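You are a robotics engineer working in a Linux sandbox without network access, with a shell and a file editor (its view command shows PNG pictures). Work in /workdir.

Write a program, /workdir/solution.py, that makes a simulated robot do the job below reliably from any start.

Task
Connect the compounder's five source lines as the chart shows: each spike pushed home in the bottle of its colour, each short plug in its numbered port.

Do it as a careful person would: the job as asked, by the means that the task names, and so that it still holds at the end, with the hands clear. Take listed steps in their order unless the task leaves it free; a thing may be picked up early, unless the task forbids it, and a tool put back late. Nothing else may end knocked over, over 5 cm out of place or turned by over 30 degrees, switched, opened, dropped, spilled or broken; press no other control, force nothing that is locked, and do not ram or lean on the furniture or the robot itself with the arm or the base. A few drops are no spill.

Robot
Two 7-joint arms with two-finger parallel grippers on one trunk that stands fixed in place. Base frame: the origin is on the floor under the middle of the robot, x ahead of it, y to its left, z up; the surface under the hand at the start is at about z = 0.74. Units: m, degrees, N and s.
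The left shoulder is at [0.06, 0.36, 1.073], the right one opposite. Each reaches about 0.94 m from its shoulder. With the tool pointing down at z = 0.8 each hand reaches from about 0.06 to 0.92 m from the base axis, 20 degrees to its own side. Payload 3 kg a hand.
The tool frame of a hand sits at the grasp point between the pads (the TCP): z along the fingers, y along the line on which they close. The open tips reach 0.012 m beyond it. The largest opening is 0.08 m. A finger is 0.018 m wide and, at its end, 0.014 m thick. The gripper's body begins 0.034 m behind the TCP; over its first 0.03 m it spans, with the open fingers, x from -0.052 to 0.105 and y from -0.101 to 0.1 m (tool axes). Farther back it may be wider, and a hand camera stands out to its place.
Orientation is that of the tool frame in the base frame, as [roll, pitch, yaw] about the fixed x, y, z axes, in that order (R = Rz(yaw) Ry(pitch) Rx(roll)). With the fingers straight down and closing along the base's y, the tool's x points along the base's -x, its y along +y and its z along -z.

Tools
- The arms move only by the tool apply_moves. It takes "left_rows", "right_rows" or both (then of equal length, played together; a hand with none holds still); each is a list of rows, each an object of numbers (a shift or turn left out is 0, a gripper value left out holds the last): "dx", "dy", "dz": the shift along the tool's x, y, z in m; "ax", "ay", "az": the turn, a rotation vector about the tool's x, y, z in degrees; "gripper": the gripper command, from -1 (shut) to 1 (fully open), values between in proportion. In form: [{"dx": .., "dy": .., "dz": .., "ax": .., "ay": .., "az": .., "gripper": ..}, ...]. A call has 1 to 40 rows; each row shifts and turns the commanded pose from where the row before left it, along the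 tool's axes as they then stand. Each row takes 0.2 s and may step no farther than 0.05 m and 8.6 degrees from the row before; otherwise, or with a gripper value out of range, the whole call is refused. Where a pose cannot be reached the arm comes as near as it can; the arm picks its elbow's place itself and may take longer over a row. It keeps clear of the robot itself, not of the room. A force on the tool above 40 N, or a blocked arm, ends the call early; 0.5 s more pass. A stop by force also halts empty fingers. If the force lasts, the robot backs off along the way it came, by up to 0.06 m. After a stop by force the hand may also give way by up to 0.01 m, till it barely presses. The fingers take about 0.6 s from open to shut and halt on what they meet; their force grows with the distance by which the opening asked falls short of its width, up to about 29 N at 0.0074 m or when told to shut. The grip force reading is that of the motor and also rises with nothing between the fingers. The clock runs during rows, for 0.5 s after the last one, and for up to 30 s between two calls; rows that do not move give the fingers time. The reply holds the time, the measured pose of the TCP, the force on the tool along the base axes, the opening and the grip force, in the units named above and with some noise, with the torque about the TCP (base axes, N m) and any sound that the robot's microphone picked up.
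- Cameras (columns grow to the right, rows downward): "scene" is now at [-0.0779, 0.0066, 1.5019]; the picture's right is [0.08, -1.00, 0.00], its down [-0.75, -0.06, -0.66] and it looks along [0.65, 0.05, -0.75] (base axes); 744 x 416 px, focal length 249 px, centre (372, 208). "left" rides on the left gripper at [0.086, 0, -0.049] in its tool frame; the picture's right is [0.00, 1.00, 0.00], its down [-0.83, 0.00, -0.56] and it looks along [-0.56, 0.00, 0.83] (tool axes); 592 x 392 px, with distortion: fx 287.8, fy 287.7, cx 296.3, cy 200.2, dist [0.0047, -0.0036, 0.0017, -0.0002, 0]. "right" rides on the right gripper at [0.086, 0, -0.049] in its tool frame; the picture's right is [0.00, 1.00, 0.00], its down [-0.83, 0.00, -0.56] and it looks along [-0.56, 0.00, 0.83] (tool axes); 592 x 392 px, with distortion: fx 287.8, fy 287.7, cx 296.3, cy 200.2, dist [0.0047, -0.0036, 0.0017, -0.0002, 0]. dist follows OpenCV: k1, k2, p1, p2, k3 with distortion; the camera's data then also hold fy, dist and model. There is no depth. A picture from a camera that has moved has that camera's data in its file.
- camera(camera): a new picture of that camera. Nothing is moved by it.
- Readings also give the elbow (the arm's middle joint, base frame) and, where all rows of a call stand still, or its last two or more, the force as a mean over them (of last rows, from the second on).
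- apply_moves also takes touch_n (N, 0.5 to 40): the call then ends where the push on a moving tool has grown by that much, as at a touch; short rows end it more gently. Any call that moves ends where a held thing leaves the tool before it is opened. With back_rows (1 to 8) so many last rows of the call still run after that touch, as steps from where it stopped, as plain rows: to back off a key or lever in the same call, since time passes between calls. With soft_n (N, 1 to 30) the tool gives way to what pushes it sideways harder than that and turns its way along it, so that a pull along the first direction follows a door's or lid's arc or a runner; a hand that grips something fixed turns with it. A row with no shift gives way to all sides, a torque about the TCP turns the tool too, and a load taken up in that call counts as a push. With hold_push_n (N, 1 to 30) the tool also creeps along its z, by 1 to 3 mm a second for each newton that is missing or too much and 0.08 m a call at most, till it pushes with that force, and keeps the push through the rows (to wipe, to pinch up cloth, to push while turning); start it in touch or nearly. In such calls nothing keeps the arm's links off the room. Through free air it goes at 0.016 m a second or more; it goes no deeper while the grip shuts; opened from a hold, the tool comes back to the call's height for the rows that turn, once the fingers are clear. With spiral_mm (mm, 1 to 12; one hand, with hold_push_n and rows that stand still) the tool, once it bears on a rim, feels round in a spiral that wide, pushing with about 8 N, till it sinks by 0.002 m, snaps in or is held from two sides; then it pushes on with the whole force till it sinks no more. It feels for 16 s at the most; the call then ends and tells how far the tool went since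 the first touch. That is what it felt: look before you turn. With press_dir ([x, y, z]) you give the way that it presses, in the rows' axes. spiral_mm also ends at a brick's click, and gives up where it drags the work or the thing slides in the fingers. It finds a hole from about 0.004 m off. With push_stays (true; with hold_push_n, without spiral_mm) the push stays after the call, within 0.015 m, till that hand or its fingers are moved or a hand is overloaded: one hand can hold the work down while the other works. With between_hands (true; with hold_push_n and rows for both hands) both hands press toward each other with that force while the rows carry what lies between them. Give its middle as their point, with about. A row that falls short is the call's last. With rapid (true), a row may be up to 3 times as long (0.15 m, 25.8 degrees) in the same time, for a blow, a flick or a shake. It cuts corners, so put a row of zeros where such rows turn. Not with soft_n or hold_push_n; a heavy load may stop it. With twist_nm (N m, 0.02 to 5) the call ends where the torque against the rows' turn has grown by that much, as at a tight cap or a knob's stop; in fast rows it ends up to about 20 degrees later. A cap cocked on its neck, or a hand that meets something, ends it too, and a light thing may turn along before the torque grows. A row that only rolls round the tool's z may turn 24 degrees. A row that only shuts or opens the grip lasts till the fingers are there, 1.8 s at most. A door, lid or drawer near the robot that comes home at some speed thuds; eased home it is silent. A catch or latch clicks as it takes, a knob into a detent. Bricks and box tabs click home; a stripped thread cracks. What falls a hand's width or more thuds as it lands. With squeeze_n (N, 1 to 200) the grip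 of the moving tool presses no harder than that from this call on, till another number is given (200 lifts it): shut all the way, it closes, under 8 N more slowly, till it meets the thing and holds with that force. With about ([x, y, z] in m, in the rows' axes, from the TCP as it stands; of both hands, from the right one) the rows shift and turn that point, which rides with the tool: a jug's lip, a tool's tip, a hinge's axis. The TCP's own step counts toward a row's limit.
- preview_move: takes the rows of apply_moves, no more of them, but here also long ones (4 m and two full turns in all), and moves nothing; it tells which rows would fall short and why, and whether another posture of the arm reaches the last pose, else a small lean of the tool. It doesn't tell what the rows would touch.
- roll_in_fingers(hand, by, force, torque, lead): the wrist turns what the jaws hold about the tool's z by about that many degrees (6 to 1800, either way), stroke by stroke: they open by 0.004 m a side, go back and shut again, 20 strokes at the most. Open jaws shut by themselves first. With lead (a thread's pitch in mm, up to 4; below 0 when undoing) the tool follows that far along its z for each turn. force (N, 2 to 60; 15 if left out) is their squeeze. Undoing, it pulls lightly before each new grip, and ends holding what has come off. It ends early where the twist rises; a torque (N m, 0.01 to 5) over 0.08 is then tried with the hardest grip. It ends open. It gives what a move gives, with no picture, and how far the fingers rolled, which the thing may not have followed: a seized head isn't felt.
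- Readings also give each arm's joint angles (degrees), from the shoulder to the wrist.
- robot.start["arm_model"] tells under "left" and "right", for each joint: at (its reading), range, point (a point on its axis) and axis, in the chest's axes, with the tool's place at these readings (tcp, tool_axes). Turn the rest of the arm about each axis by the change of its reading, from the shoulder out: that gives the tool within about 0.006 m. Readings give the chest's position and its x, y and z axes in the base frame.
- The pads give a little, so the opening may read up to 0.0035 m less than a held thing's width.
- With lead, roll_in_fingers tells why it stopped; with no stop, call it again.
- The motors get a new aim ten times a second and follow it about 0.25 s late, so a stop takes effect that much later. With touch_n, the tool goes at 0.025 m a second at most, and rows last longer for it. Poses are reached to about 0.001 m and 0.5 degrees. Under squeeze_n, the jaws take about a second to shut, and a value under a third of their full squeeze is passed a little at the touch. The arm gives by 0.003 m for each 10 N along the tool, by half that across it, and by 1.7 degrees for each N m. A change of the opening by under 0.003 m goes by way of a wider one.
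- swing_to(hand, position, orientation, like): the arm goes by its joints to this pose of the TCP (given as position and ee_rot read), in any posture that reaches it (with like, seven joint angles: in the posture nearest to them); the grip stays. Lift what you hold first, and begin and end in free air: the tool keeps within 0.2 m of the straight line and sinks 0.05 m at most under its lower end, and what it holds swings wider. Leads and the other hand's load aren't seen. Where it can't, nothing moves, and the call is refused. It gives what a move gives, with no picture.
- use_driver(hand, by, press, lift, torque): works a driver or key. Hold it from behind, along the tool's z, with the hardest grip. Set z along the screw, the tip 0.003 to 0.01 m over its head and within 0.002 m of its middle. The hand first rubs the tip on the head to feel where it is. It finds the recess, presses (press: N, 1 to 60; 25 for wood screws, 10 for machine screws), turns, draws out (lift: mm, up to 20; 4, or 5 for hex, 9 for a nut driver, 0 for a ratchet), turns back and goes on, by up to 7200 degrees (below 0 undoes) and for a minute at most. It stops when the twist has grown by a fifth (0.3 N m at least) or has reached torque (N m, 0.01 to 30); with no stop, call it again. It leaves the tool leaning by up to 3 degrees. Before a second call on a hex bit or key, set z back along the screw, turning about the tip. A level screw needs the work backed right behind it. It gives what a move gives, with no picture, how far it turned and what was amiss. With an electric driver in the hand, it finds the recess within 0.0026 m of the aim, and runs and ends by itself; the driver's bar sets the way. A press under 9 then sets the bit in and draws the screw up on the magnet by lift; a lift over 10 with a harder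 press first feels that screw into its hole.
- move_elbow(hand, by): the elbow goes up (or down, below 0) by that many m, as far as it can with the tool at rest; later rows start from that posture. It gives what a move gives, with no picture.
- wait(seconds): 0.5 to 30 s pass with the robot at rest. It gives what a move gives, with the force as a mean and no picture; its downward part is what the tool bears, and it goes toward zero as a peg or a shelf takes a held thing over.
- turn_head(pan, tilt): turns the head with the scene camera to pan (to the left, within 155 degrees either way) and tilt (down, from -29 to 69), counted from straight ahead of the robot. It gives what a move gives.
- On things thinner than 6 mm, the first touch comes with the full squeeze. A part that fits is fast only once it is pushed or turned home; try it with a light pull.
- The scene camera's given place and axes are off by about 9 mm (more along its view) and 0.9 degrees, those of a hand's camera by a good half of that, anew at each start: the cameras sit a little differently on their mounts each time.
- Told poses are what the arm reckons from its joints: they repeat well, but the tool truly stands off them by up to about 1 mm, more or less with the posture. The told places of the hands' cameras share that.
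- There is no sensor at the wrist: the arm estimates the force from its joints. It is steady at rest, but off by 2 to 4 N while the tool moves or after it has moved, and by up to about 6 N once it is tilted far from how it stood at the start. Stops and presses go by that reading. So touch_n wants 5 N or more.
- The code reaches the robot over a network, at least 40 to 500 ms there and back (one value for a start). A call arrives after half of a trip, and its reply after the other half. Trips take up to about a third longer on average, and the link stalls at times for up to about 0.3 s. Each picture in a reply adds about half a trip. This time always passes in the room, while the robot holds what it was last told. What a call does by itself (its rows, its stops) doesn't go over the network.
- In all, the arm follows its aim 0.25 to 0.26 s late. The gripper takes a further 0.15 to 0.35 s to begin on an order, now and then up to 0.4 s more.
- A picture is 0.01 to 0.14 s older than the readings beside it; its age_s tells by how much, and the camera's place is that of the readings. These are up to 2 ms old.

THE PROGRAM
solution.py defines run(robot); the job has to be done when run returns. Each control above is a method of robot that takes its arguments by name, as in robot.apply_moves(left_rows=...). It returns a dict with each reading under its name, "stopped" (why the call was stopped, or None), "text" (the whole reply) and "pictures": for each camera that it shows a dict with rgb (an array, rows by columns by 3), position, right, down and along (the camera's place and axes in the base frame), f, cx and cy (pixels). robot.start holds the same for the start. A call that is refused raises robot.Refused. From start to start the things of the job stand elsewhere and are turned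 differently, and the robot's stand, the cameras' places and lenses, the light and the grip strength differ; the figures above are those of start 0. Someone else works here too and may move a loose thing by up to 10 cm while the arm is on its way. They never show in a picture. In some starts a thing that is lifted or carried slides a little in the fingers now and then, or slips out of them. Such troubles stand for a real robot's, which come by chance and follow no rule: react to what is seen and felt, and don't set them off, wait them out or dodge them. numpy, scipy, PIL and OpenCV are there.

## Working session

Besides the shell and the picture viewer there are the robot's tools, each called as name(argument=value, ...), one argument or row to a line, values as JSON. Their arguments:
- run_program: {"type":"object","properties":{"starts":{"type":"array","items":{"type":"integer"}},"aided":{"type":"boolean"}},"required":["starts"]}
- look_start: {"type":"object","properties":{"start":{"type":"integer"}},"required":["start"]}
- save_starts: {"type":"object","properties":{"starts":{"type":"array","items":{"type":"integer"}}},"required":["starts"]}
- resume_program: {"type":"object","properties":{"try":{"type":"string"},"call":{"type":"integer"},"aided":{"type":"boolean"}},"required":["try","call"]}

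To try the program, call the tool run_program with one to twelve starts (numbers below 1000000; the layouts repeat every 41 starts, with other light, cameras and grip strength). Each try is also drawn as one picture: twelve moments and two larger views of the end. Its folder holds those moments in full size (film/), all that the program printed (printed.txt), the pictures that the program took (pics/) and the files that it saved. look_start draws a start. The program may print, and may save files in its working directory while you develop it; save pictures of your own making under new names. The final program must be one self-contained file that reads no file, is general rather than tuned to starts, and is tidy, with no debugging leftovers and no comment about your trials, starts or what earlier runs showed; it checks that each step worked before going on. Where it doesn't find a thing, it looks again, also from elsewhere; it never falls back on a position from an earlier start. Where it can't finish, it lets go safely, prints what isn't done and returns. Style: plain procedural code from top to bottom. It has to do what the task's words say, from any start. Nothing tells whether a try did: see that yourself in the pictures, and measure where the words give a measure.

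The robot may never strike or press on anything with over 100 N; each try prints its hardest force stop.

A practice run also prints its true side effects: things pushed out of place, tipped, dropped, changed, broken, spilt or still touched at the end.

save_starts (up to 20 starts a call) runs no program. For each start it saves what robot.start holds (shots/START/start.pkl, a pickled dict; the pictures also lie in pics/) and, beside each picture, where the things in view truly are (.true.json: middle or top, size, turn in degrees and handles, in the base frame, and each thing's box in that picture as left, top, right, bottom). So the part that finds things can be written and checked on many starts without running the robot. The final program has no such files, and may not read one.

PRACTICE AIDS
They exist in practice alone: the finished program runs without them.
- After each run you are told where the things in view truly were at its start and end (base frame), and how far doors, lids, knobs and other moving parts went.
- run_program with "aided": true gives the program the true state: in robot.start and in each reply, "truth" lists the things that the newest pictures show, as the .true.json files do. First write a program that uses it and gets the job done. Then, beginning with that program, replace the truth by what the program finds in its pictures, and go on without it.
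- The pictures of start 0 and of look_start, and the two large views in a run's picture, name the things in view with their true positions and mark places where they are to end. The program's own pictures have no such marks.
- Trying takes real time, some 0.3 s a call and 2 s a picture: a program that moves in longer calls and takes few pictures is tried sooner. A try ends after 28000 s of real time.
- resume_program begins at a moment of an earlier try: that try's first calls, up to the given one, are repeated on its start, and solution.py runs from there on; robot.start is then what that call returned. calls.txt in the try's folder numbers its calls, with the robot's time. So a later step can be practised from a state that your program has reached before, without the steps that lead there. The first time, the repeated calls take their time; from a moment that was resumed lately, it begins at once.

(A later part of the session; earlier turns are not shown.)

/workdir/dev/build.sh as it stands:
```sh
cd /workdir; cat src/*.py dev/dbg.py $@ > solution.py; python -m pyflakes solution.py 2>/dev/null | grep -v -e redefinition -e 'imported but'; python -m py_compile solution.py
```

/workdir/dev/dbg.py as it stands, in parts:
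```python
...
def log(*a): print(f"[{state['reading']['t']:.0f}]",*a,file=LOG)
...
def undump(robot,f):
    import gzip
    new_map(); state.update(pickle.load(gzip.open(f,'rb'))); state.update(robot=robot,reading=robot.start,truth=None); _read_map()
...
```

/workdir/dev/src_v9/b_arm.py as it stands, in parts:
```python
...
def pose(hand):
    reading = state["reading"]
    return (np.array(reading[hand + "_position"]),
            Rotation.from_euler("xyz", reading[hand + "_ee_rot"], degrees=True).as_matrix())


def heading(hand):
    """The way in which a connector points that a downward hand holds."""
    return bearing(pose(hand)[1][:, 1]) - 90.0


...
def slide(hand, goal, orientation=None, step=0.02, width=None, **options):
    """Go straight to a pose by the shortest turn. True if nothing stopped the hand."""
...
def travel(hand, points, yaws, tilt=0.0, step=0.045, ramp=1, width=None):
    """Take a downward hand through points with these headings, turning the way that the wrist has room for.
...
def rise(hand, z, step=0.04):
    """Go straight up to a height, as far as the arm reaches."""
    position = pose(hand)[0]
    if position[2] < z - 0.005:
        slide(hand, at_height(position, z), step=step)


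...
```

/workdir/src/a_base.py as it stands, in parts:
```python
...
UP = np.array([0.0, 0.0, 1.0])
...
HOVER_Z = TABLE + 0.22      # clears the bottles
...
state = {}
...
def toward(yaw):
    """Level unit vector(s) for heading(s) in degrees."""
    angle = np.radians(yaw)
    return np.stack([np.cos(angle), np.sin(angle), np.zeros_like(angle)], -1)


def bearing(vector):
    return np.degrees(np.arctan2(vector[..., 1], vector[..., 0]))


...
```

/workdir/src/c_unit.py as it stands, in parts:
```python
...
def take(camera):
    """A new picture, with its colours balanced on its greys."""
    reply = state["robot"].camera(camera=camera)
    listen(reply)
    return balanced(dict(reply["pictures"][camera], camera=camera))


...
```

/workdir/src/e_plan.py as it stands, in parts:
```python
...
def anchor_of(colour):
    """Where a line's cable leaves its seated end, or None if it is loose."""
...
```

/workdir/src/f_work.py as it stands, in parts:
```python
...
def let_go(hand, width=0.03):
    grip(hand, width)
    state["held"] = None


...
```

```bash
cd /workdir; cp -r src dev/src_v10; ls runs | tail -14; cat dev/lg.sh; cat dev/sh.py; cat dev/dbg.py; grep -n -i -e setback -e work_on -e "shift" runs/060_start108/printed.txt | head -60
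```

```text
059_start67
059_start75
060_start104
060_start105
060_start106
060_start107
060_start108
060_start109
060_start110
060_start111
060_start112
060_start113
060_start114
060_start138
# lg.sh run from to
grep -v -e leave_bottle -e 'hoist ->' -e 'close_on ->' -e 'as was asked' -e "sank.*snap" /workdir/runs/$1/log.txt | sed 's/; the commanded pose is now the measured one//; s/np.float64//; s/array//g' | cut -c1-220 | awk -F'[][]' -v a=${2:-0} -v b=${3:-99999} '$2>=a && $2<=b' | awk '/   shot/{printf "(%s) ",$3; next}{print}'
# sh.py run cols scale shots...   (mNN for a map)
exec(open('/workdir/dev/env.py').read())
r=sys.argv[1]; ims=[]
for a in sys.argv[4:]:
    if a[0]=='m': im=cv2.resize(cv2.imread(f'runs/{r}/m{int(a[1:]):03d}.png')[:,:,::-1],None,fx=0.66,fy=0.66,interpolation=cv2.INTER_AREA)
    else: im=np.ascontiguousarray(pickle.load(open(f'runs/{r}/s{int(a):03d}.pkl','rb'))['shot']['rgb'])
    im=np.ascontiguousarray(im); cv2.putText(im,a,(4,16),0,0.6,(255,255,0),2); ims.append(im)
grid(ims,int(sys.argv[2]),'v/a.png',float(sys.argv[3]))


# ------------------------------------------------------------ development only
import pickle, time, functools, traceback
np.set_printoptions(precision=4,suppress=True,linewidth=200)
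LOG=open('log.txt','w',buffering=1); NSHOT=[0]; NMAP=[0]
def log(*a): print(f"[{state['reading']['t']:.0f}]",*a,file=LOG)
def take(camera):
    r=state['robot'].camera(camera=camera); listen(r); shot=dict(r['pictures'][camera],camera=camera); NSHOT[0]+=1
    state['truth']=r.get('truth')
    pickle.dump(dict(shot=shot,truth=r.get('truth'),reading={k:v for k,v in state['reading'].items() if k not in('pictures','truth')},
        unit=state.get('unit'),mount=dict(state['mount']),seated=set(state['seated'])),open(f's{NSHOT[0]:03d}.pkl','wb'))
    log('   shot',NSHOT[0],camera)
    return balanced(shot)
COL=dict(red=(255,0,0),yellow=(255,220,0),green=(0,200,0),blue=(40,90,255),purple=(200,0,255))
def mapview():
    im=np.full(MAP_SHAPE+(3,),150,np.uint8); im[state['marked']]=120; im[state['room']==0]=40; im[~state['on_table']]=(110,80,60)
    for c in HUES: im[state['coloured'][c]]=np.array(COL[c])//2
    px=lambda p:(int(round((p[1]-MAP_ORIGIN[1])/CELL)),int(round((p[0]-MAP_ORIGIN[0])/CELL)))
    for c,l in state['lines'].items(): im[l['mask']]=COL[c]
    for c,l in state['lines'].items():
        for k,(p,h) in l['ends'].items(): cv2.line(im,px(p),px(p+0.04*toward(h)),(255,255,255) if k=='spike' else (0,0,0),2)
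    if ROUTE[0] is not None:
        for p in ROUTE[0]: cv2.circle(im,px(p),1,(0,255,255),-1)
    return im
_read_map=read_map
def read_map():
    _read_map(); cv2.imwrite(f'm{NSHOT[0]:03d}.png',mapview()[::-1,::-1,::-1])
_keep=keep
def keep(reply):
    _keep(reply)
    ex=[l for l in reply['text'].splitlines() if l.startswith('heard')]
    st=(reply["stopped"] or "").replace("; the commanded pose is now the measured one","").replace("stopped in ","")[:90]
    if (st or ex) and "as was asked" not in st and not ("sank" in st and ex): log("   !",st,ex,np.array(reply[state["hand"]+"_position"]),reply[state["hand"]+"_force"])
    return reply
def traced(name,show=False):
    f=globals()[name]
    def g(*a,**k):
        if not show: log(name,*[x for x in a if not callable(x)])
        try: r=f(*a,**k)
        except Exception as e:
            if not getattr(e,'told',0): log('  FAIL in',name,type(e).__name__,e,pose(state['hand'])[0],joints(state['hand']),opening(state['hand'])); e.told=1
            raise
        if show: log('  ',name,'->',r)
        return r
    globals()[name]=g
for n in ('work_on','shift_line','tidy_up','look_for','leave_bottle','press_afresh','survey_table'): traced(n)
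for n in ('cable_route',): traced(n,True)
ROUTE=[None]
_plug_route=plug_route
def plug_route(hand,colour):
    r,y=_plug_route(hand,colour); ROUTE[0]=r; log('   route',r[0],y[0].round(),'spike at',(r[0]-0.02*toward(y[0]))[:2]); return r,y
_seat_plug=seat_plug
def seat_plug(hand,colour):
    _seat_plug(hand,colour); l=state['lines'].get(colour)
    if l and 'spike' in l['ends'] and ROUTE[0] is not None:
        r=ROUTE[0]; y=bearing(r[0]-r[1]); p,h=l['ends']['spike']
        log('   landed',np.round(in_frame((*(r[0]+0.02*toward(y))[:2],y),p),3),round((h-y+180)%360-180),'graspable' if connector_grasp(colour,'spike') else 'NOT graspable')
    else: log('   landed ?')
_push_home=push_home
def push_home(hand,colour,kind,home):
    n=len(state['sounds']); t=state['reading']['t']; _push_home(hand,colour,kind,home); p,o=pose(hand)
    log('   pushed',colour,kind,((p-home)@o).round(4),state['sounds'][n:],round(state['reading']['t']-t))
_change_posture=change_posture
def change_posture(hand,goal,orientation,angles,stages=1):
    if abs(orientation[2,2])>0.9 and abs(pose(hand)[1][2,2])>0.9: log('   elbow',hand,joints(hand).round(),stages)
    _change_posture(hand,goal,orientation,angles,stages)
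_attempt=attempt
def attempt(step,*a):
    ok=_attempt(step,*a)
    if not ok: log('  SETBACK in',getattr(step,'__name__',''),a)
    return ok
_close_on=close_on
def close_on(colour,part,hand,point,yaw,width):
    o=''
    for t in state['truth'] or []:
        if part in WIDTH and t['name']==f'{colour} line {part}':
            ht=(t['yaw']+90-yaw+90)%180-90+yaw; e=point+GRIP_BACK[part]*toward(yaw)-(np.array(t['centre'])-toward(ht)*(0.004 if part=='plug' else 0.013))
            o=f"err {e@toward(ht)*1e3:.1f} {e@toward(ht+90)*1e3:.1f} {yaw-ht:.0f} z {t['centre'][2]} tilt {t.get('tilt')}"
    if part=='spike': o+=f' risk {seating_risk(hand,colour,part,point,yaw)}'
    log('   grasp',hand,point[:2],round(yaw),round(width,3),o)
    _close_on(colour,part,hand,point,yaw,width); log('   closed',opening(hand),pose(hand)[0][2].round(4))
for n in ('free_line','check_seats','survey_round'): traced(n)
for n in ('freeing_goal',): traced(n,True)
_match_housing=match_housing
def match_housing(shot,unit,margin,turns,cell):
    r=_match_housing(shot,unit,margin,turns,cell)
    if cell<0.001: log('   housing %.2f'%r[0],(np.array(in_frame(state['unit'],r[1]))*1e3).round(1),round(r[1][2]-state['unit'][2],1))
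    return r
_shows_face=shows_face
def shows_face(shot):
    r=_shows_face(shot)
    if not r: log('   FACE NOT SEEN')
    return r
_shows_seated=shows_seated
def shows_seated(shot,colour,kind):
    r=_shows_seated(shot,colour,kind)
    if not r and pose(shot['camera'])[0][2]>0.9: log('   NOT SEEN seated',colour,kind)
    return r
_depth_in_hand=depth_in_hand
def depth_in_hand(shot,colour,kind):
    r=_depth_in_hand(shot,colour,kind); p,o=pose(shot['camera'])
    log('   depth %.1f'%(r*1e3),[(o.T@(np.array(t['centre'])-p)*1e3).round(1) for t in state['truth'] or [] if t['name']==f'{colour} line {kind}'],opening(shot['camera']))
    return r
_pivot_in_hand=pivot_in_hand
def pivot_in_hand(shot,colour,depth):
    r=_pivot_in_hand(shot,colour,depth); log('   pivot',r,[t.get('tilt') for t in state['truth'] or [] if t['name']==f'{colour} line spike']); return r
NDUMP=[0]
def dump(tag=''):
    NDUMP[0]+=1; import gzip
    s={k:v for k,v in state.items() if k not in('robot','cells','reading','room','tall_room','edge_room','truth')}
    s['shots']=[]; s['t']=state['reading']['t']
    pickle.dump(s,gzip.open(f'd{int(s["t"]):04d}{tag}.pkz','wb',compresslevel=1))
def undump(robot,f):
    import gzip
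    new_map(); state.update(pickle.load(gzip.open(f,'rb'))); state.update(robot=robot,reading=robot.start,truth=None); _read_map()
_work_on=work_on
def work_on(colour,kind):
    dump(); _work_on(colour,kind)
_flange_gap=flange_gap
def flange_gap(shot,colour):
    r=_flange_gap(shot,colour); log('   gap',colour,'%.2f'%(r*1e3)); return r
traced('draw_cable_aside')
traced('pull_from_under')
_line_up=line_up
def line_up(shot,kind):
    u=state['unit']; _line_up(shot,kind)
    if state['unit'] is not u: log('   LINED UP',kind,(np.array(in_frame(u,state['unit']))*1e3).round(1))
1:Setback: there is no free place for the purple line.
```

```bash
cd /workdir; sh dev/lg.sh 060_start108 0 9999 | cut -c1-260 | head -150
```

```text
(1) (2) (3) (4) (5) (6) (7) (8) [39]    elbow left [ 18.  -6. -61. 117.  -6.  66. -11.] 1
(9) (10) (11) (12) (13) (14) (15) [67] work_on blue plug
[67] shift_line blue plug
(16) [76]    grasp right [ 0.543 -0.258] 90 0.022 
[86]    closed 0.0029 0.7541
[86]    cable_route -> (([ 0.505 , -0.2487,  1.0665]), ([ 0.3918, -0.0525,  0.77  ]), (390.0))
(17) (18) [107] work_on blue plug
(19) [113]    grasp right [ 0.4498 -0.2439] -60 0.023 
[120]    closed 0.0137 0.7541
[120]    route [ 0.3585 -0.2715  1.22  ] 82.0 spike at [ 0.3556 -0.2913]
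(20) [138]    depth 9.5 [] 0.013
[147]    pushed blue plug [ 0.0006 -0.0009 -0.0012] ['heard: snap'] 5
(21) [152]    landed [-0.002 -0.055] -16 NOT graspable
[152] work_on yellow plug
[152] shift_line yellow plug
(22) [162]    grasp left [0.4296 0.4781] 90 0.022 
[172]    closed 0.0032 0.7528
[172]    cable_route -> (([0.355 , 0.2887, 1.062 ]), ([0.466 , 0.0964, 0.77  ]), (30.0))
(23) (24) [194] work_on yellow plug
(25) [205]    grasp right [0.3286 0.2504] 120 0.023 
[212]    closed 0.0137 0.7541
[212]    route [ 0.3108 -0.0227  1.22  ] 82.0 spike at [ 0.308  -0.0425]
(26) [228]    depth 9.8 [] 0.013
[237]    pushed yellow plug [-0.0012 -0.0006 -0.0009] ['heard: snap'] 5
(27) (28) [246]    landed [-0.012  0.009] 3 graspable
[246] work_on red plug
[246] shift_line red plug
(29) [254]    grasp right [ 0.615 -0.204] 270 0.022 
[264]    closed 0.0032 0.7539
[264]    cable_route -> (([ 0.6894, -0.2434,  1.0654]), ([ 0.4776, -0.1663,  0.77  ]), (430.0))
(30) [285] work_on red plug
(31) [291]    grasp right [ 0.6843 -0.2016] -16 0.023 
[298]    closed 0.0139 0.7536
[298]    route [ 0.3037 -0.1625  1.22  ] 67.0 spike at [ 0.2958 -0.1809]
(32) [314]    depth 4.8 [] 0.0137
[323]    pushed red plug [-0.0004 -0.0005 -0.0003] ['heard: snap'] 5
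(33) (34) [333]    landed [-0.031  0.011] 7 graspable
[333] work_on purple plug
[333] shift_line purple plug
(35) [345]    grasp left [0.485 0.4  ] 270 0.022 
[355]    closed 0.0029 0.7528
[355]    cable_route -> (([0.485 , 0.3913, 1.0605]), ([0.3748, 0.5823, 0.77  ]), (210.0))
(36) [376] work_on purple plug
(37) [381]    grasp left [0.4359 0.3884] -60 0.023 
[389]    closed 0.0137 0.7538
[389]    route [0.3958 0.3013 1.22  ] -98.0 spike at [0.3987 0.3211]
(38) [404]    depth 6.5 [] 0.0132
[420]    pushed purple plug [ 0.0001 -0.002  -0.0051] ['heard: snap'] 12
[427]    elbow left [-104.   -6.   58.  118.    5.   66.  -18.] 1
(39) (40) [436]    landed [-0.029  0.004] -2 graspable
[436] work_on green plug
[436] free_line green
(41) [449]    grasp right [ 0.7005 -0.0992] 120 0.026 
[460]    closed 0.0029 0.754
[460]    freeing_goal -> (([ 0.59 , -0.03 ,  0.743]), ([ 0.6145, -0.3096,  0.784 ]))
[465]    cable_route -> (([ 0.6894, -0.2166,  1.1366]), ([ 0.4106, -0.318 ,  0.77  ]), (110.0))
[465] pull_from_under right [ 0.59  -0.03   0.743]
(42) (43) [519] check_seats
(44) [523]    housing 0.99 [0.8 0. ] 0.0
[523] work_on green plug
(45) [529]    grasp right [ 0.4303 -0.3663] -62 0.023 
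[537]    closed 0.0134 0.7543
[537]    route [ 0.4063 -0.1082  1.22  ] 37.0 spike at [ 0.3903 -0.1202]
(46) [558]    depth 6.2 [] 0.0122
[567]    pushed green plug [ 0.0018 -0.0008  0.0005] ['heard: snap'] 5
(47) (48) [576]    landed [-0.013 -0.041] -52 NOT graspable
[576] work_on green spike
[576] shift_line green spike
(49) [583]    grasp right [ 0.429 -0.071] 45 0.022 
[592]    closed 0.0025 0.7539
[592]    cable_route -> (([0.41  , 0.02  , 0.8937]), ([0.4637, 0.02  , 0.77  ]), (360.0))
(50) [604] work_on purple spike
(51) [610] shift_line purple spike
(52) [625]    !  ['heard: thud'] [ 0.4386 -0.7395  1.1009] [1.7, -0.2, -0.3]
[625]    elbow right [ 32. -12. -73. 118. -12.  67.  -6.] 1
[634]    elbow left [-18.  -2.  56. 138.   2.  43.  22.] 2
(53) [640]    grasp left [0.4436 0.0586] 0 0.022 
[650]    closed 0.0027 0.7528
[650]   FAIL in cable_route Setback there is no free place for the purple line [0.4441 0.0588 0.7528] [ 25.3  29.3   9.8 136.3 -17.5  15.4  50.8] 0.0027
[650]   SETBACK in work_on ('purple', 'spike')
[650] tidy_up
[652]    !  ['heard: pop'] [0.4556 0.0391 0.8358] [-1.2, 2.6, -0.1]
[660] check_seats
(54) [661]    housing 0.99 [ 0.  -0.7] 0.0
[661]    NOT SEEN seated purple plug
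(55) [663]    NOT SEEN seated purple plug
(56) [666]    NOT SEEN seated purple plug
[666] survey_table
(57) (58) (59) (60) [687] work_on purple plug
[687] free_line purple
(61) [700]    grasp left [0.4316 0.0472] 0 0.022 
[710]    closed 0.0029 0.7529
[710]    freeing_goal -> (([0.566, 0.03 , 0.743]), ([0.328 , 0.0092, 0.784 ]))
(62) [723] check_seats
(63) [726]    housing 0.99 [0. 0.] 0.0
[726] work_on purple plug
(64) [730]    grasp left [0.448  0.0147] 6 0.023 
[738]    closed 0.0139 0.7539
[738]    route [0.3958 0.3013 1.22  ] -98.0 spike at [0.3987 0.3211]
(65) [755]    depth 7.2 [] 0.0137
[765]    pushed purple plug [-0.0017 -0.0015  0.0003] ['heard: snap'] 7
(66) (67) [773]    landed [-0.012 -0.025] -7 graspable
[773] work_on purple spike
[786]    elbow right [ 42.  50.  32.  65. -26.  72.  -2.] 2
(68) [790]    grasp right [0.4217 0.3056] 76 0.025  risk 0.0
[797]    closed 0.0158 0.7549
(69) [801]    housing 0.87 [ 0.  -0.7] 0.0
(70) [810]    depth 7.8 [] 0.0158
[810]    pivot -1.0 []
[820]    pushed purple spike [-0.0003  0.0008 -0.0004] ['heard: snap'] 7
(71) [822]    gap purple -0.20
(72) [850] work_on green spike
[862]    elbow left [ 15.  -0.  32. 137.   0.  43.  76.] 2
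(73) [868]    grasp left [0.4045 0.001 ] 32 0.025  risk 1.0
[875]    closed 0.0143 0.7542
(74) [877]    housing 0.97 [-0.7 -0.7] 0.0
(75) [888]    depth 9.0 [] 0.0141
[888]    pivot -1.0 []
[898]    pushed green spike [-0.005   0.0005  0.0009] ['heard: snap'] 6
(76) [899]    gap green -0.70
(77) [928] work_on red spike
(78) [934]    grasp left [ 0.322 -0.154] -104 0.025  risk 0.0
[941]    closed 0.0155 0.754
(79) [946]    housing 0.93 [-0.8  0. ] 0.0
(80) [957]    depth 8.8 [] 0.0153
[957]    pivot -1.0 []
[967]    pushed red spike [-0.0006 -0.0001 -0.0005] ['heard: snap'] 6
(81) [968]    gap red -0.20
(82) [999] work_on yellow spike
(83) [1006]    grasp left [ 0.2874 -0.02  ] -102 0.025  risk 0.0
[1013]    closed 0.0158 0.7542
(84) [1018]    housing 0.95 [-0.8  0. ] 0.0
[1018]    elbow left [-11. -20.  39. 157.  13.  31.  23.] 3
(85) [1033]    depth 10.0 [] 0.0149
[1033]    pivot -1.5 []
[1044]    pushed yellow spike [-0.002   0.0006  0.0005] ['heard: snap'] 6
(86) [1045]    gap yellow -0.45
(87) [1074] work_on blue spike
[1074] shift_line blue spike
[1080]    elbow left [ 38.  27.  31. 102. -16.  56. -60.] 2
(88) [1084]    grasp left [ 0.335 -0.227] 225 0.022 
[1094]    closed 0.0025 0.7525
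[1094]    cable_route -> (([ 0.335 , -0.1687,  0.9039]), ([ 0.367 , -0.1133,  0.77  ]), (240.0))
(89) [1108] work_on blue spike
(90) [1115]    grasp left [ 0.3436 -0.1604] -122 0.025  risk 0.0
[1122]    closed 0.0155 0.7539
(91) [1127]    housing 0.85 [0. 0.] -0.5
(92) [1136]    depth 7.2 [] 0.0155
[1136]    pivot -2.0 []
[1146]    pushed blue spike [-0.0003  0.0003 -0.0007] ['heard: snap'] 6
```

```bash
cd /workdir; sh dev/lg.sh 060_start106 0 9999 | cut -c1-260 | sed -n 40,150p
```

```text
[343]    elbow right [-41.  11.  31. 124.  -8.  47.  13.] 2
(36) [348]    grasp right [ 0.6075 -0.4679] -18 0.023 
[354]    closed 0.0137 0.7535
[354]    route [ 0.3101 -0.1597  1.22  ] 77.0 spike at [ 0.3055 -0.1792]
(37) [371]    depth 8.8 [] 0.0133
[380]    pushed red plug [-0.0006 -0.0001 -0.0008] ['heard: snap'] 6
(38) (39) [389]    landed ?
[389] work_on purple plug
[389] shift_line purple plug
(40) [399]    grasp left [0.5271 0.3395] 90 0.022 
[408]    closed 0.003 0.7533
[408]    cable_route -> (([0.485 , 0.3313, 1.0636]), ([0.3732, 0.525 , 0.77  ]), (390.0))
(41) (42) [429] work_on purple plug
(43) [435]    grasp left [0.4245 0.3339] -60 0.023 
[442]    closed 0.0137 0.7543
[442]    route [0.393  0.2699 1.22  ] -74.0 spike at [0.3875 0.2891]
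(44) [457]    depth 10.8 [] 0.0122
[465]    pushed purple plug [-0.001   0.0002 -0.0006] ['heard: snap'] 5
(45) (46) [473]    landed [-0.03  -0.017] -12 graspable
[473] work_on purple spike
[483]    elbow right [ 32.  43.  38.  81. -28.  66. -19.] 2
(47) [488]    grasp right [0.413 0.269] 96 0.025  risk 0.0
[495]    closed 0.0156 0.7529
(48) [500]    housing 0.88 [0.  0.7] 0.0
(49) [508]    depth 0.8 [] 0.0141
[508]    pivot 0.0 []
[517]    pushed purple spike [0.0001 0.0008 0.0007] ['heard: snap'] 5
(50) [519]    gap purple 1.05
(51) [546] work_on red spike
[554]    elbow right [ -7.  -4. -37. 118.  -3.  65. -13.] 1
(52) [564]    grasp left [ 0.3143 -0.2002] -108 0.025  risk 0.0
[572]    closed 0.0156 0.7535
(53) [577]    housing 0.98 [ 0.  -0.7] 0.0
(54) [586]    depth 6.0 [] 0.0156
[586]    pivot -4.5 []
[595]    pushed red spike [ 0.0024 -0.0002  0.0012] ['heard: snap'] 6
(55) [597]    gap red 1.80
[597] draw_cable_aside left red 1
[606] press_afresh left [0.7251 0.1449 0.885 ] [[ 0.      0.0278  0.9996]
(56) [617]    gap red 0.55
(57) [645] work_on green spike
[645] shift_line green spike
[651]    elbow left [-13.  -4. -32. 118.  -2.  65. -13.] 1
[658]    elbow right [ 33.  28.  38. 104. -20.  56. -26.] 2
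(58) [663]    grasp right [0.3172 0.2242] 105 0.022 
[672]    closed 0.003 0.7537
[672]    cable_route -> (([0.4017, 0.2898, 0.9021]), ([0.391 , 0.2287, 0.77  ]), (80.0))
[686]    !  ['heard: thud'] [0.4169 0.2592 1.053 ] [-1.6, 0.9, -0.6]
(59) [686] work_on green spike
[686] shift_line green spike
(60) [692]    grasp right [0.3249 0.1727] 135 0.022 
[703]    closed 0.003 0.7536
[703]    cable_route -> (([0.3323, 0.2864, 0.8756]), ([0.3596, 0.2636, 0.77  ]), (140.0))
[706]    !  ['heard: pop'] [0.3326 0.2858 0.8758] [-0.4, 1.8, -0.2]
(61) [717] check_seats
(62) [720]    housing 0.98 [0.8 0. ] 0.0
[720]    NOT SEEN seated green plug
(63) [722]    NOT SEEN seated green plug
(64) [724]    NOT SEEN seated green plug
[724] survey_table
(65) (66) [737]    elbow right [ 25.  -8. -68. 118.  -9.  66.  -9.] 1
(67) (68) [746] work_on green plug
[746] shift_line green plug
[758]    elbow right [ 37.  40.  38.  86. -26.  64. -32.] 2
(69) [762]    grasp right [0.3523 0.2855] 112 0.025  risk 0.0
[769]    closed 0.016 0.7542
[769]    cable_route -> (([ 0.4217, -0.0298,  1.25  ]), ([0.3505, 0.3739, 0.77  ]), (460.0))
(70) [792] work_on green plug
[799]    elbow right [ 33. -14. -74. 118. -14.  67.  -4.] 1
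[807]    elbow left [ 10.   4.  36. 132.  -4.  44. -31.] 2
(71) [813]    grasp left [ 0.4155 -0.014 ] -80 0.023 
[819]    closed 0.0137 0.7543
[819]    route [0.3599 0.2921 1.22  ] -89.0 spike at [0.3595 0.3121]
(72) [836]    depth 8.2 [] 0.0137
[844]    pushed green plug [-0.0005 -0.0001 -0.0006] ['heard: snap'] 5
(73) (74) [853]    landed [-0.092 -0.002] -22 graspable
[853] work_on green spike
[860]    elbow left [ -6.  -4. -38. 118.  -3.  65. -13.] 1
[869]    elbow right [ 24.  33.  45. 100. -27.  58.   9.] 2
(75) [875]    grasp right [0.364 0.222] 70 0.025  risk 0.0
[881]    closed 0.016 0.7537
(76) [885]    housing 0.94 [0. 0.] 0.0
(77) [894]    depth 5.2 [] 0.016
[894]    pivot -2.0 []
[903]    pushed green spike [ 0.0007  0.0004 -0.0005] ['heard: snap'] 5
(78) [904]    gap green 0.05
(79) [931] work_on yellow spike
[943]    elbow left [ 26.  -4.  34. 141.   3.  43. -57.] 2
(80) [947]    grasp left [ 0.303  -0.0455] -114 0.025  risk 0.0
[954]    closed 0.016 0.7539
(81) [959]    housing 0.96 [ 0.  -0.7] 0.0
(82) [968]    depth 6.2 [] 0.0156
[968]    pivot 0.0 []
[978]    pushed yellow spike [-0.0009  0.      0.0019] ['heard: snap'] 6
(83) [979]    gap yellow 0.80
(84) [1007] work_on blue spike
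(85) [1013]    grasp left [ 0.3694 -0.3077] -96 0.025  risk 0.0
[1020]    closed 0.0156 0.7536
(86) [1025]    housing 0.98 [ 0.8 -0.8] 0.0
(87) [1033]    depth 5.0 [] 0.0156
[1033]    pivot -3.5 []
[1042]    pushed blue spike [-0.0001 -0.0005  0.0005] ['heard: snap'] 5
(88) [1043]    gap blue 0.55
[1069] check_seats
(89) [1070]    housing 0.97 [ 0.8 -0. ] 0.0
[1076]    elbow left [-10.  -3. -34. 118.  -2.  66. -14.] 1
```

```bash
cd /workdir; python dev/sh.py 060_start108 2 1.0 49 50 51 52; cp v/a.png v/b.png; python dev/sh.py 060_start106 2 1.0 58 59 60 61
```

```text
(no output)
```

View /workdir/v/b.png

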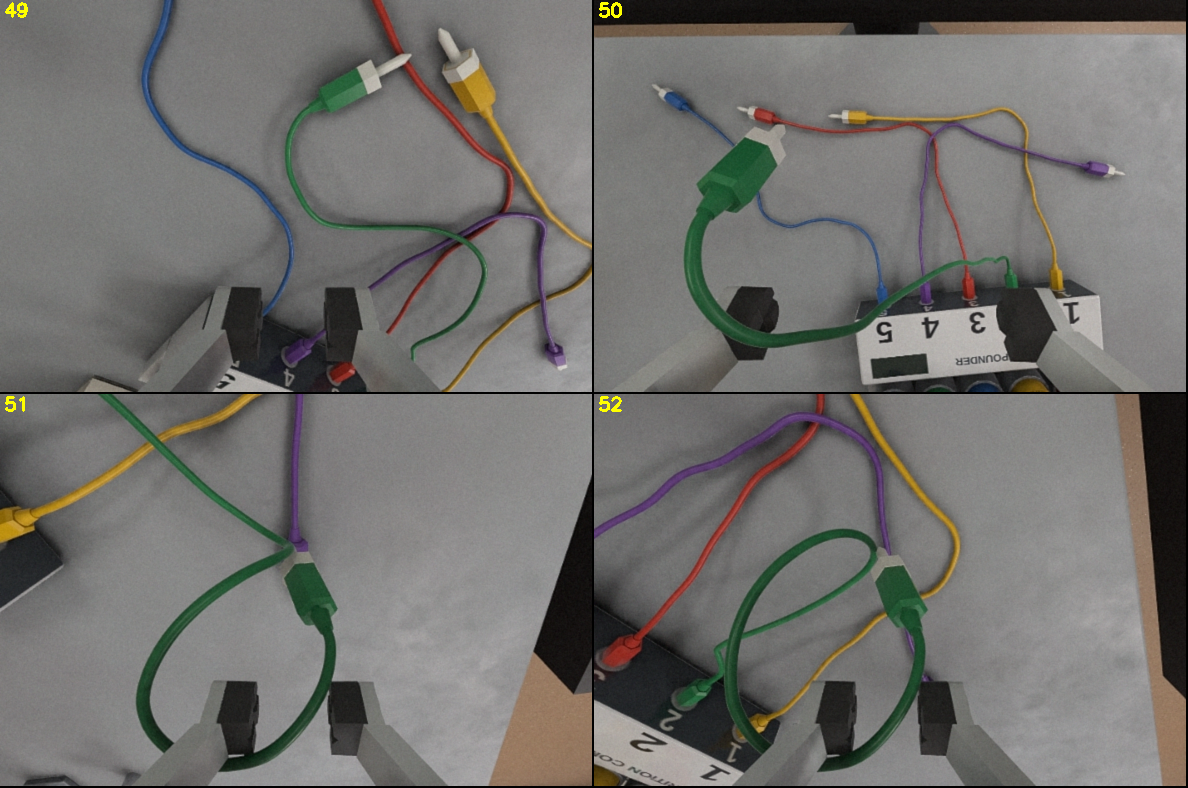

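View /workdir/v/a.png

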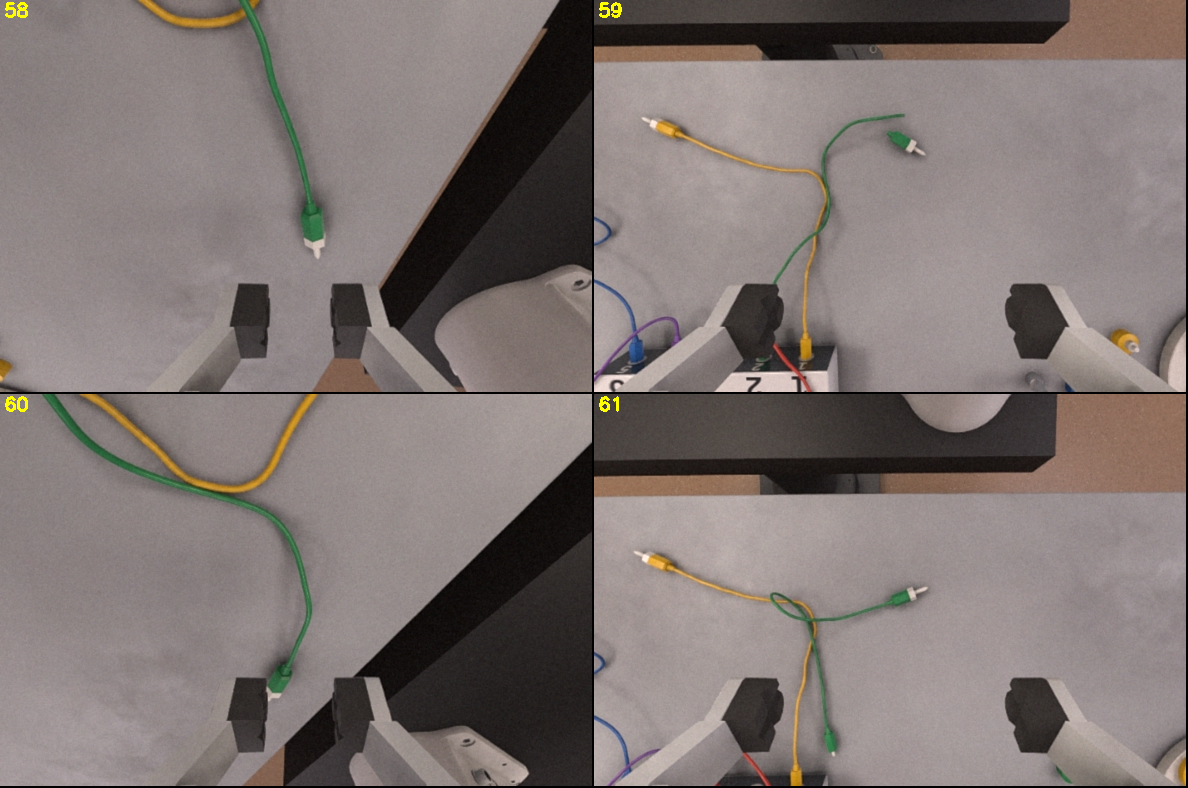

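```bash
cd /workdir; cat > dev/t33.py <<'E'
import glob,re
n=dict(anch=0,loose=0); ev=[]
for f in sorted(glob.glob('runs/0[45][0-9]_*/log.txt')+glob.glob('runs/060_*/log.txt')):
    L=open(f).read().splitlines()
    for i,l in enumerate(L):
        m=re.match(r'\[(\d+)\] shift_line (\w+) (\w+)',l)
        if not m: continue
        seg=[]
        for k in L[i+1:]:
            if re.match(r'\[\d+\] work_on',k): break
            seg.append(k)
        s='\n'.join(seg)
        if 'cable_route ->' not in s and 'no free place' not in s: continue
        kind='anch' if m[3]=='spike' else 'loose'; n[kind]+=1
        tags=[w for w in ('thud','pop','no free place','slipped') if w in s]
        if tags: ev.append((f.split('/')[1],m[1],kind,m[2],tags))
print(n)
for e in ev: print(e)
E
python dev/t33.py
```

```text
{'anch': 59, 'loose': 155}
('046_start36', '822', 'anch', 'red', ['thud'])
('046_start36', '1011', 'anch', 'red', ['pop'])
('046_start37', '823', 'anch', 'green', ['no free place'])
('046_start37', '874', 'anch', 'green', ['thud', 'pop'])
('046_start39', '512', 'anch', 'purple', ['no free place'])
('046_start40', '738', 'anch', 'yellow', ['no free place'])
('046_start40', '993', 'anch', 'yellow', ['pop', 'no free place'])
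('046_start62', '779', 'anch', 'green', ['no free place'])
('056_start67', '939', 'anch', 'red', ['pop'])
('056_start67', '1527', 'anch', 'red', ['no free place'])
('056_start67', '1710', 'anch', 'blue', ['no free place'])
('056_start67', '1758', 'anch', 'red', ['pop'])
('056_start67', '2379', 'anch', 'blue', ['no free place'])
('056_start67', '2434', 'anch', 'blue', ['no free place'])
('056_start67', '2729', 'anch', 'blue', ['no free place'])
('056_start97', '750', 'anch', 'purple', ['thud'])
('056_start97', '1260', 'anch', 'purple', ['pop'])
('056_start97', '1379', 'anch', 'purple', ['no free place'])
('060_start106', '645', 'anch', 'green', ['thud'])
('060_start106', '686', 'anch', 'green', ['pop'])
('060_start108', '610', 'anch', 'purple', ['thud', 'pop', 'no free place'])
```

```bash
cd /workdir; for a in "056_start67 1527 1560" "056_start67 1710 1800" "056_start67 2379 2480" "056_start67 2729 2770" "056_start97 750 800" "056_start97 1260 1300" "056_start97 1379 1420" "056_start67 939 980"; do echo "== $a"; sh dev/lg.sh $a | cut -c1-200; done; cat dev/env.py; cat dev/t32.py | head -40
```

```text
== 056_start67 1527 1560
(135) [1527] work_on red spike
[1527] shift_line red spike
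[1537]    elbow left [ -4.  -5.  44. 141.   5.  43.  36.] 2
(136) [1541]    grasp left [0.4264 0.0599] 345 0.022 
[1550]    closed 0.0027 0.7541
[1550]   FAIL in cable_route Setback there is no free place for the red line [0.4266 0.0599 0.7541] [ 35.8  27.3   2.7 139.5  -4.   13.4  27. ] 0.0027
[1550]   SETBACK in work_on ('red', 'spike')
[1550] tidy_up
[1558] check_seats
(137) [1560]    housing 0.96 [0.7 0. ] 0.0
[1560] survey_table
== 056_start67 1710 1800
(158) [1710] work_on blue spike
[1710] shift_line blue spike
(159) [1722]    grasp left [0.453 0.061] 330 0.022 
[1730]    closed 0.0027 0.7544
[1730]   FAIL in cable_route Setback there is no free place for the blue line [0.4537 0.0608 0.7544] [ 16.6  30.7  16.3 134.4 -28.   17.8  27.2] 0.0027
[1730]   SETBACK in work_on ('blue', 'spike')
[1730] tidy_up
[1738] check_seats
(160) [1740]    housing 0.96 [0. 0.] 0.0
[1740] survey_table
(161) (162) (163) (164) [1758] work_on red spike
[1758] shift_line red spike
[1768]    elbow left [ -0. -21.  34. 156.  17.  43.  20.] 2
(165) (166) [1777]    grasp left [0.4455 0.1152] 330 0.022 
[1785]    closed 0.003 0.7542
[1785]    cable_route -> (([0.4017, 0.1898, 0.93  ]), ([0.3861, 0.1012, 0.77  ]), (260.0))
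[1790]    !  ['heard: pop'] [0.4015 0.1899 0.9295] [0.5, -0.3, 1.9]
(167) [1799] check_seats
== 056_start67 2379 2480
(265) [2379] work_on blue spike
[2379] shift_line blue spike
(266) [2389]    grasp left [0.3703 0.03  ] 120 0.022 
[2398]    closed 0.0032 0.7542
[2398]   FAIL in cable_route Setback there is no free place for the blue line [0.3704 0.0304 0.7542] [  44.3   25.6    1.8  143.5   -1.7   10.8 -192.3] 0.0032
[2398]   SETBACK in work_on ('blue', 'spike')
[2398] tidy_up
[2406] check_seats
(267) [2413]    housing 0.95 [0. 0.] 0.0
[2413] survey_table
(268) (269) [2424]    elbow left [ -9.  -4. -35. 118.  -2.  65. -13.] 1
(270) (271) [2434] work_on blue spike
[2434] shift_line blue spike
[2444]    elbow left [  7. -10.  41. 145.   9.  42. -34.] 2
(272) [2449]    grasp left [0.3652 0.0255] 285 0.022 
[2458]    closed 0.003 0.7541
[2458]   FAIL in cable_route Setback there is no free place for the blue line [0.3656 0.0256 0.7541] [ 45.6  25.6   1.4 143.3  -3.5  11.4 -24.8] 0.003
[2458]   SETBACK in work_on ('blue', 'spike')
[2458] tidy_up
[2466] check_seats
(273) [2469]    housing 0.95 [0.7 0. ] 0.0
[2469] survey_table
(274) (275) [2480]    elbow left [ -8.  -4. -36. 118.  -2.  65. -13.] 1
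== 056_start67 2729 2770
(302) [2729] work_on blue spike
[2729] shift_line blue spike
(303) (304) [2743]    grasp right [ 0.516  -0.2064] 0 0.022 
[2752]    closed 0.0027 0.7528
[2752]   FAIL in cable_route Setback there is no free place for the blue line [ 0.5161 -0.2063  0.7528] [ 14.2  28.2   3.2 138.1  -6.9  13.7  23.8] 0.0027
[2752]   SETBACK in work_on ('blue', 'spike')
[2752] tidy_up
[2761] check_seats
(305) [2764]    housing 0.96 [-0.7 -0. ] 0.5
[2770]    elbow right [-13.  -4. -32. 118.  -2.  65. -13.] 1
== 056_start97 750 800
(74) [750] work_on purple spike
[750] shift_line purple spike
(75) [763]    grasp right [ 0.3752 -0.0804] 105 0.022 
[774]    closed 0.0031 0.7534
[774]    cable_route -> (([ 0.33, -0.08,  0.93]), ([ 0.42, -0.08,  0.77]), (180.0))
[791]    !  ['heard: thud'] [ 0.3966 -0.0797  1.0538] [-0.2, 0.2, -0.1]
(76) [791] work_on green spike
[791] shift_line green spike
[796]    elbow right [ 24.  19.  44. 117. -18.  50. -27.] 2
(77) [800]    grasp right [0.2937 0.1774] 105 0.022 
== 056_start97 1260 1300
(112) [1260] work_on purple spike
[1260] shift_line purple spike
[1271]    elbow left [ -8.   0.  44. 136.  -0.  44.  37.] 2
(113) [1276]    grasp left [0.4625 0.064 ] 0 0.022 
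[1285]    closed 0.0043 0.7545
[1285]    cable_route -> (([0.405 , 0.1087, 0.9049]), ([0.3725, 0.0524, 0.77  ]), (60.0))
[1298]    !  ['heard: pop'] [0.4085 0.083  1.055 ] [-0.6, -0.4, -1.0]
(114) [1298] check_seats
(115) [1300]    housing 0.81 [0.8 0. ] 0.0
[1300]    NOT SEEN seated purple plug
== 056_start97 1379 1420
(125) [1379]    landed ?
[1379] work_on purple spike
[1379] shift_line purple spike
(126) [1403]    elbow left [ 40.  39.  32.  84. -22.  63. -60.] 2
(127) [1415]    elbow left [  5.  -4. -49. 117.  -3.  65. -13.] 1
== 056_start67 939 980
(83) [939] work_on red spike
[939] shift_line red spike
(84) (85) (86) [965]    grasp left [0.452 0.234] 30 0.039 
[974]    closed 0.0032 0.7544
[974]    cable_route -> (([0.3706, 0.1166, 0.93  ]), ([0.4552, 0.1474, 0.77  ]), (380.0))
[978]    !  ['heard: pop'] [0.3715 0.1167 0.9296] [2.1, 0.4, 0.6]
import glob,pickle,sys,time
exec(''.join(open(f).read() for f in sorted(glob.glob('/workdir/src/*.py'))))
np.set_printoptions(precision=4,suppress=True,linewidth=200)
class Rb: pass
def init(s=0):
    r=Rb(); r.start=pickle.load(open(f'/workdir/shots/{s}/start.pkl','rb')); begin(r); return r
def u8(im): return np.clip(im*125,0,255).astype(np.uint8)
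def grid(ims,cols,out,scale=1):
    H=max(i.shape[0] for i in ims);W=max(i.shape[1] for i in ims)
    ims=[np.pad(i,((0,H-i.shape[0]+2),(0,W-i.shape[1]+2),(0,0))) for i in ims]
    while len(ims)%cols: ims.append(ims[0]*0)
    g=np.vstack([np.hstack(ims[i:i+cols]) for i in range(0,len(ims),cols)])
    cv2.imwrite(out,cv2.resize(g,None,fx=scale,fy=scale,interpolation=cv2.INTER_AREA)[:,:,::-1])
def shot_of(f):
    d=pickle.load(open(f,'rb')); d['shot']=balanced(d['shot']); return d
DEBUG=[]
def load(f):
    d=shot_of(f); state.update(unit=d['unit'],mount=d['mount'],reading=d['reading']); return d
COL=dict(red=(255,0,0),yellow=(255,220,0),green=(0,200,0),blue=(40,90,255),purple=(200,0,255))
def mapview():
    im=np.full(MAP_SHAPE+(3,),150,np.uint8); im[state['marked']]=120; im[state['room']==0]=40; im[~state['on_table']]=(110,80,60)
    for c in HUES: im[state['coloured'][c]]=np.array(COL[c])//2
    px=lambda p:(int(round((p[1]-MAP_ORIGIN[1])/CELL)),int(round((p[0]-MAP_ORIGIN[0])/CELL)))
    for c,l in state['lines'].items():
        im[l['mask']]=COL[c]
    for c,l in state['lines'].items():
        for k,(p,h) in l['ends'].items(): cv2.line(im,px(p),px(p+0.04*toward(h)),(255,255,255) if k=='spike' else (0,0,0),2)
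    return im
def survey_offline(s):
    fs=sorted(glob.glob(f'/workdir/runs/017_start{s}/s*.pkl')); new_map(); T={}
    for i in (7,6,14,13):
        d=load(fs[i]); absorb(d['shot']['camera'],d['shot']); T.update({t['name']:t for t in d['truth']})
    find_table_edge(); read_map(); return T
LAY=(0,1,2,4,5,6,9,10,16,17,18,19)
exec(open('/workdir/dev/env.py').read())
import gzip,re
init(0)
src=open('src/e_plan.py').read(); a=src.index('def cable_grasp'); b=src.index('def table_spots')
exec(src[a:b].replace('    which, i =','    global N; N=np.isfinite(worths).sum()\n    which, i ='))
seen=set()
for r in sorted(glob.glob('runs/0[3-6]*_start*'),reverse=True):
    fs=sorted(glob.glob(r+'/d0???.pkz')); s=int(r.split('start')[1])
    if len(fs)<3 or s%41 in seen or int(fs[0][-8:-4])>110: continue
    seen.add(s%41)
    st=pickle.load(gzip.open(fs[0])); init(0); state.update({k:v for k,v in st.items() if k not in('shifted','freed','stuck')}); lines=st['lines']; read_map(); state['lines']=lines
    if 'able' not in st: plan_seating()
    out=[]
    for c in HUES:
        if c not in lines: out.append(c+' unseen'); continue
        state['lines']={c:lines[c]}
        N=0; cable_grasp(c); n=N
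        if n<12:
            N=0; cable_grasp(c,True); out.append(f"{c} cable {n} anyhow {N} plug {bool(connector_grasp(c,'plug'))} caught {is_caught(c)}")
    print(s%41,r[5:],out,flush=True)
print(sorted(set(range(41))-seen))
```

```bash
cd /workdir; ls runs/060_start108/*.pkz; grep -n -E "\b(57[3-9]|58[0-9]|59[0-9]|60[0-5])\.[0-9]" runs/060_start108/calls.txt | cut -c1-140 | head -40; grep -l undump dev/e*.py | tail -2; cat $(grep -l undump dev/e*.py | tail -1)
```

```text
runs/060_start108/d0067.pkz
runs/060_start108/d0106.pkz
runs/060_start108/d0152.pkz
runs/060_start108/d0193.pkz
runs/060_start108/d0245.pkz
runs/060_start108/d0285.pkz
runs/060_start108/d0332.pkz
runs/060_start108/d0375.pkz
runs/060_start108/d0435.pkz
runs/060_start108/d0523.pkz
runs/060_start108/d0576.pkz
runs/060_start108/d0604.pkz
runs/060_start108/d0686.pkz
runs/060_start108/d0726.pkz
runs/060_start108/d0773.pkz
runs/060_start108/d0849.pkz
runs/060_start108/d0927.pkz
runs/060_start108/d0999.pkz
runs/060_start108/d1074.pkz
runs/060_start108/d1107.pkz
246:246 573.0 s camera
247:247 576.3 s apply_moves
248:248 576.5 s camera
249:249 581.0 s apply_moves
250:250 582.6 s apply_moves
251:251 582.9 s camera
252:252 585.2 s apply_moves
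253:253 586.4 s apply_moves
254:254 588.4 s apply_moves
255:255 590.2 s apply_moves
256:256 591.2 s apply_moves
257:257 592.5 s apply_moves
258:258 596.3 s apply_moves
259:259 599.1 s apply_moves
260:260 600.5 s apply_moves
261:261 602.2 s apply_moves
262:262 604.0 s apply_moves
263:263 604.3 s camera
dev/e34.py
dev/e35.py
def tell(tag,hand,cam='left'):
    take(cam); T={t['name']:t for t in state['truth']}
    g=lambda n:(T[n]['centre'],T[n].get('yaw'),T[n].get('tilt')) if n in T else None
    log(tag,pose(hand)[0],state['reading'][hand+'_force'],opening(hand),g('phosphate bottle'),g('green line spike'),g('green line plug'))
    return np.linalg.norm(state['reading'][hand+'_force'])
def run(robot):
    undump(robot,'/workdir/runs/042_start26/d0098held.pkz'); colour='green'; hand='right'
    source = pose(hand)[0]
    move(hand, source + 0.01 * UP, step=0.01)
    out=toward(state['unit'][2]-90); e=on_unit(0.005,-0.15,TABLE); r=level_distance(source,e)
    rise('left',TRAVEL_Z)
    look_at('left',on_unit(0.0,-0.1,TABLE+0.03),0.33,state['unit'][2],35.0)
    slide(hand,e+(r-0.01)*out+0.03*UP,step=0.01); tell('round',hand)
    for a,b in ((30,105),(45,120),(60,140)):
        d=np.cos(np.radians(a))*toward(state['unit'][2]-b)+np.sin(np.radians(a))*UP
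        slide(hand,e+(r-0.01)*d+0.01*UP,step=0.01)
    tell('up',hand)
    for i in range(10):
        ok=slide(hand,pose(hand)[0]+0.03*d,step=0.003)
        if tell('pull',hand)>35 or not ok: break
    tell('end',hand,'scene')
```

```bash
cd /workdir; cat > dev/e37.py <<'E'
def run(robot):
    undump(robot,'/workdir/runs/060_start108/d0576.pkz'); colour='green'; hand='right'; state['held']='cable'; state['hand']=hand
    source=pose(hand)[0]
    overhead,finish,yaw=np.array([0.41,0.02,0.8937]),np.array([0.4637,0.02,0.77]),360.0
    lifted = source + 0.08 * UP + 0.03 * toward(bearing(anchor_of(colour) - source))
    travel(hand, np.array([lifted, overhead]), np.array([heading(hand), yaw]), step=0.02, ramp=4)
    take(hand)
    route = np.array([overhead - 0.075 * UP, finish + 0.024 * UP, finish])
    travel(hand, route, np.full(3, yaw), step=0.02, ramp=3)
    take(hand)
    let_go(hand)
    take(hand)
    slide(hand,pose(hand)[0]+0.03*UP); take(hand)
    slide(hand,pose(hand)[0]+0.04*UP); take(hand)
    rise(hand,HOVER_Z); take(hand)
E
sh dev/build.sh dev/e37.py
```

```text
(no output)
```

resume_program(
  try="060_start108",
  call=257,
)

```text
start 108: the program ran to its end; ended at 608 s after 12 calls; force stops 0; side effects: sl green line is still touched; picture: runs/061_start108/film.png
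truly, at the start (base frame, m): red source line middle [0.704, -0.196, 0.743]; red line spike middle [0.831, -0.162, 0.747], turned -85.0 degrees; red line plug middle [0.833, -0.206, 0.746], turned -85.0 degrees; yellow source line middle [0.519, 0.471, 0.743]; yellow line spike middle [0.65, 0.481, 0.747], turned -95.0 degrees; yellow line plug middle [0.643, 0.438, 0.746], turned -95.0 degrees; blue source line middle [0.628, -0.273, 0.743]; blue line spike middle [0.759, -0.275, 0.747], turned -101.0 degrees; blue line plug middle [0.748, -0.318, 0.746], turned -101.0 degrees; green source line middle [0.657, -0.047, 0.743]; green line spike middle [0.778, -0.099, 0.747], turned -123.0 degrees; green line plug middle [0.751, -0.135, 0.746], turned -123.0 degrees; purple source line middle [0.573, 0.381, 0.743]; purple line spike middle [0.704, 0.374, 0.747], turned -103.0 degrees; purple line plug middle [0.691, 0.331, 0.746], turned -103.0 degrees; potassium bottle middle [0.672, 0.249, 0.814], turned -83.0 degrees
truly, at the end (base frame, m): red source line middle [0.386, 0.028, 0.749]; red line spike middle [0.317, -0.168, 0.747], turned -17.0 degrees; red line plug middle [0.554, 0.12, 0.771], turned 97.0 degrees; yellow source line middle [0.371, 0.151, 0.749]; yellow line spike middle [0.322, -0.042, 0.747], turned -3.0 degrees; yellow line plug middle [0.541, 0.233, 0.771], turned 97.0 degrees; blue source line middle [0.435, -0.125, 0.747]; blue line spike middle [0.293, -0.286, 0.747], turned 145.0 degrees; blue line plug middle [0.567, 0.007, 0.771], turned -83.0 degrees; green source line middle [0.465, 0.059, 0.872]; green line spike middle [0.427, 0.001, 0.887], turned 67.0 degrees; green line plug middle [0.547, 0.176, 0.771], turned 97.0 degrees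; purple source line middle [0.399, 0.121, 0.75]; purple line spike middle [0.394, 0.308, 0.747], turned -12.0 degrees; purple line plug middle [0.56, 0.063, 0.771], turned -84.0 degrees; nutrition compounder middle [0.642, 0.13, 0.771], turned -83.0 degrees
```

```bash
cd /workdir; python dev/sh.py 061_start108 3 0.8 1 2 3 4 5 6
```

```text
(no output)
```

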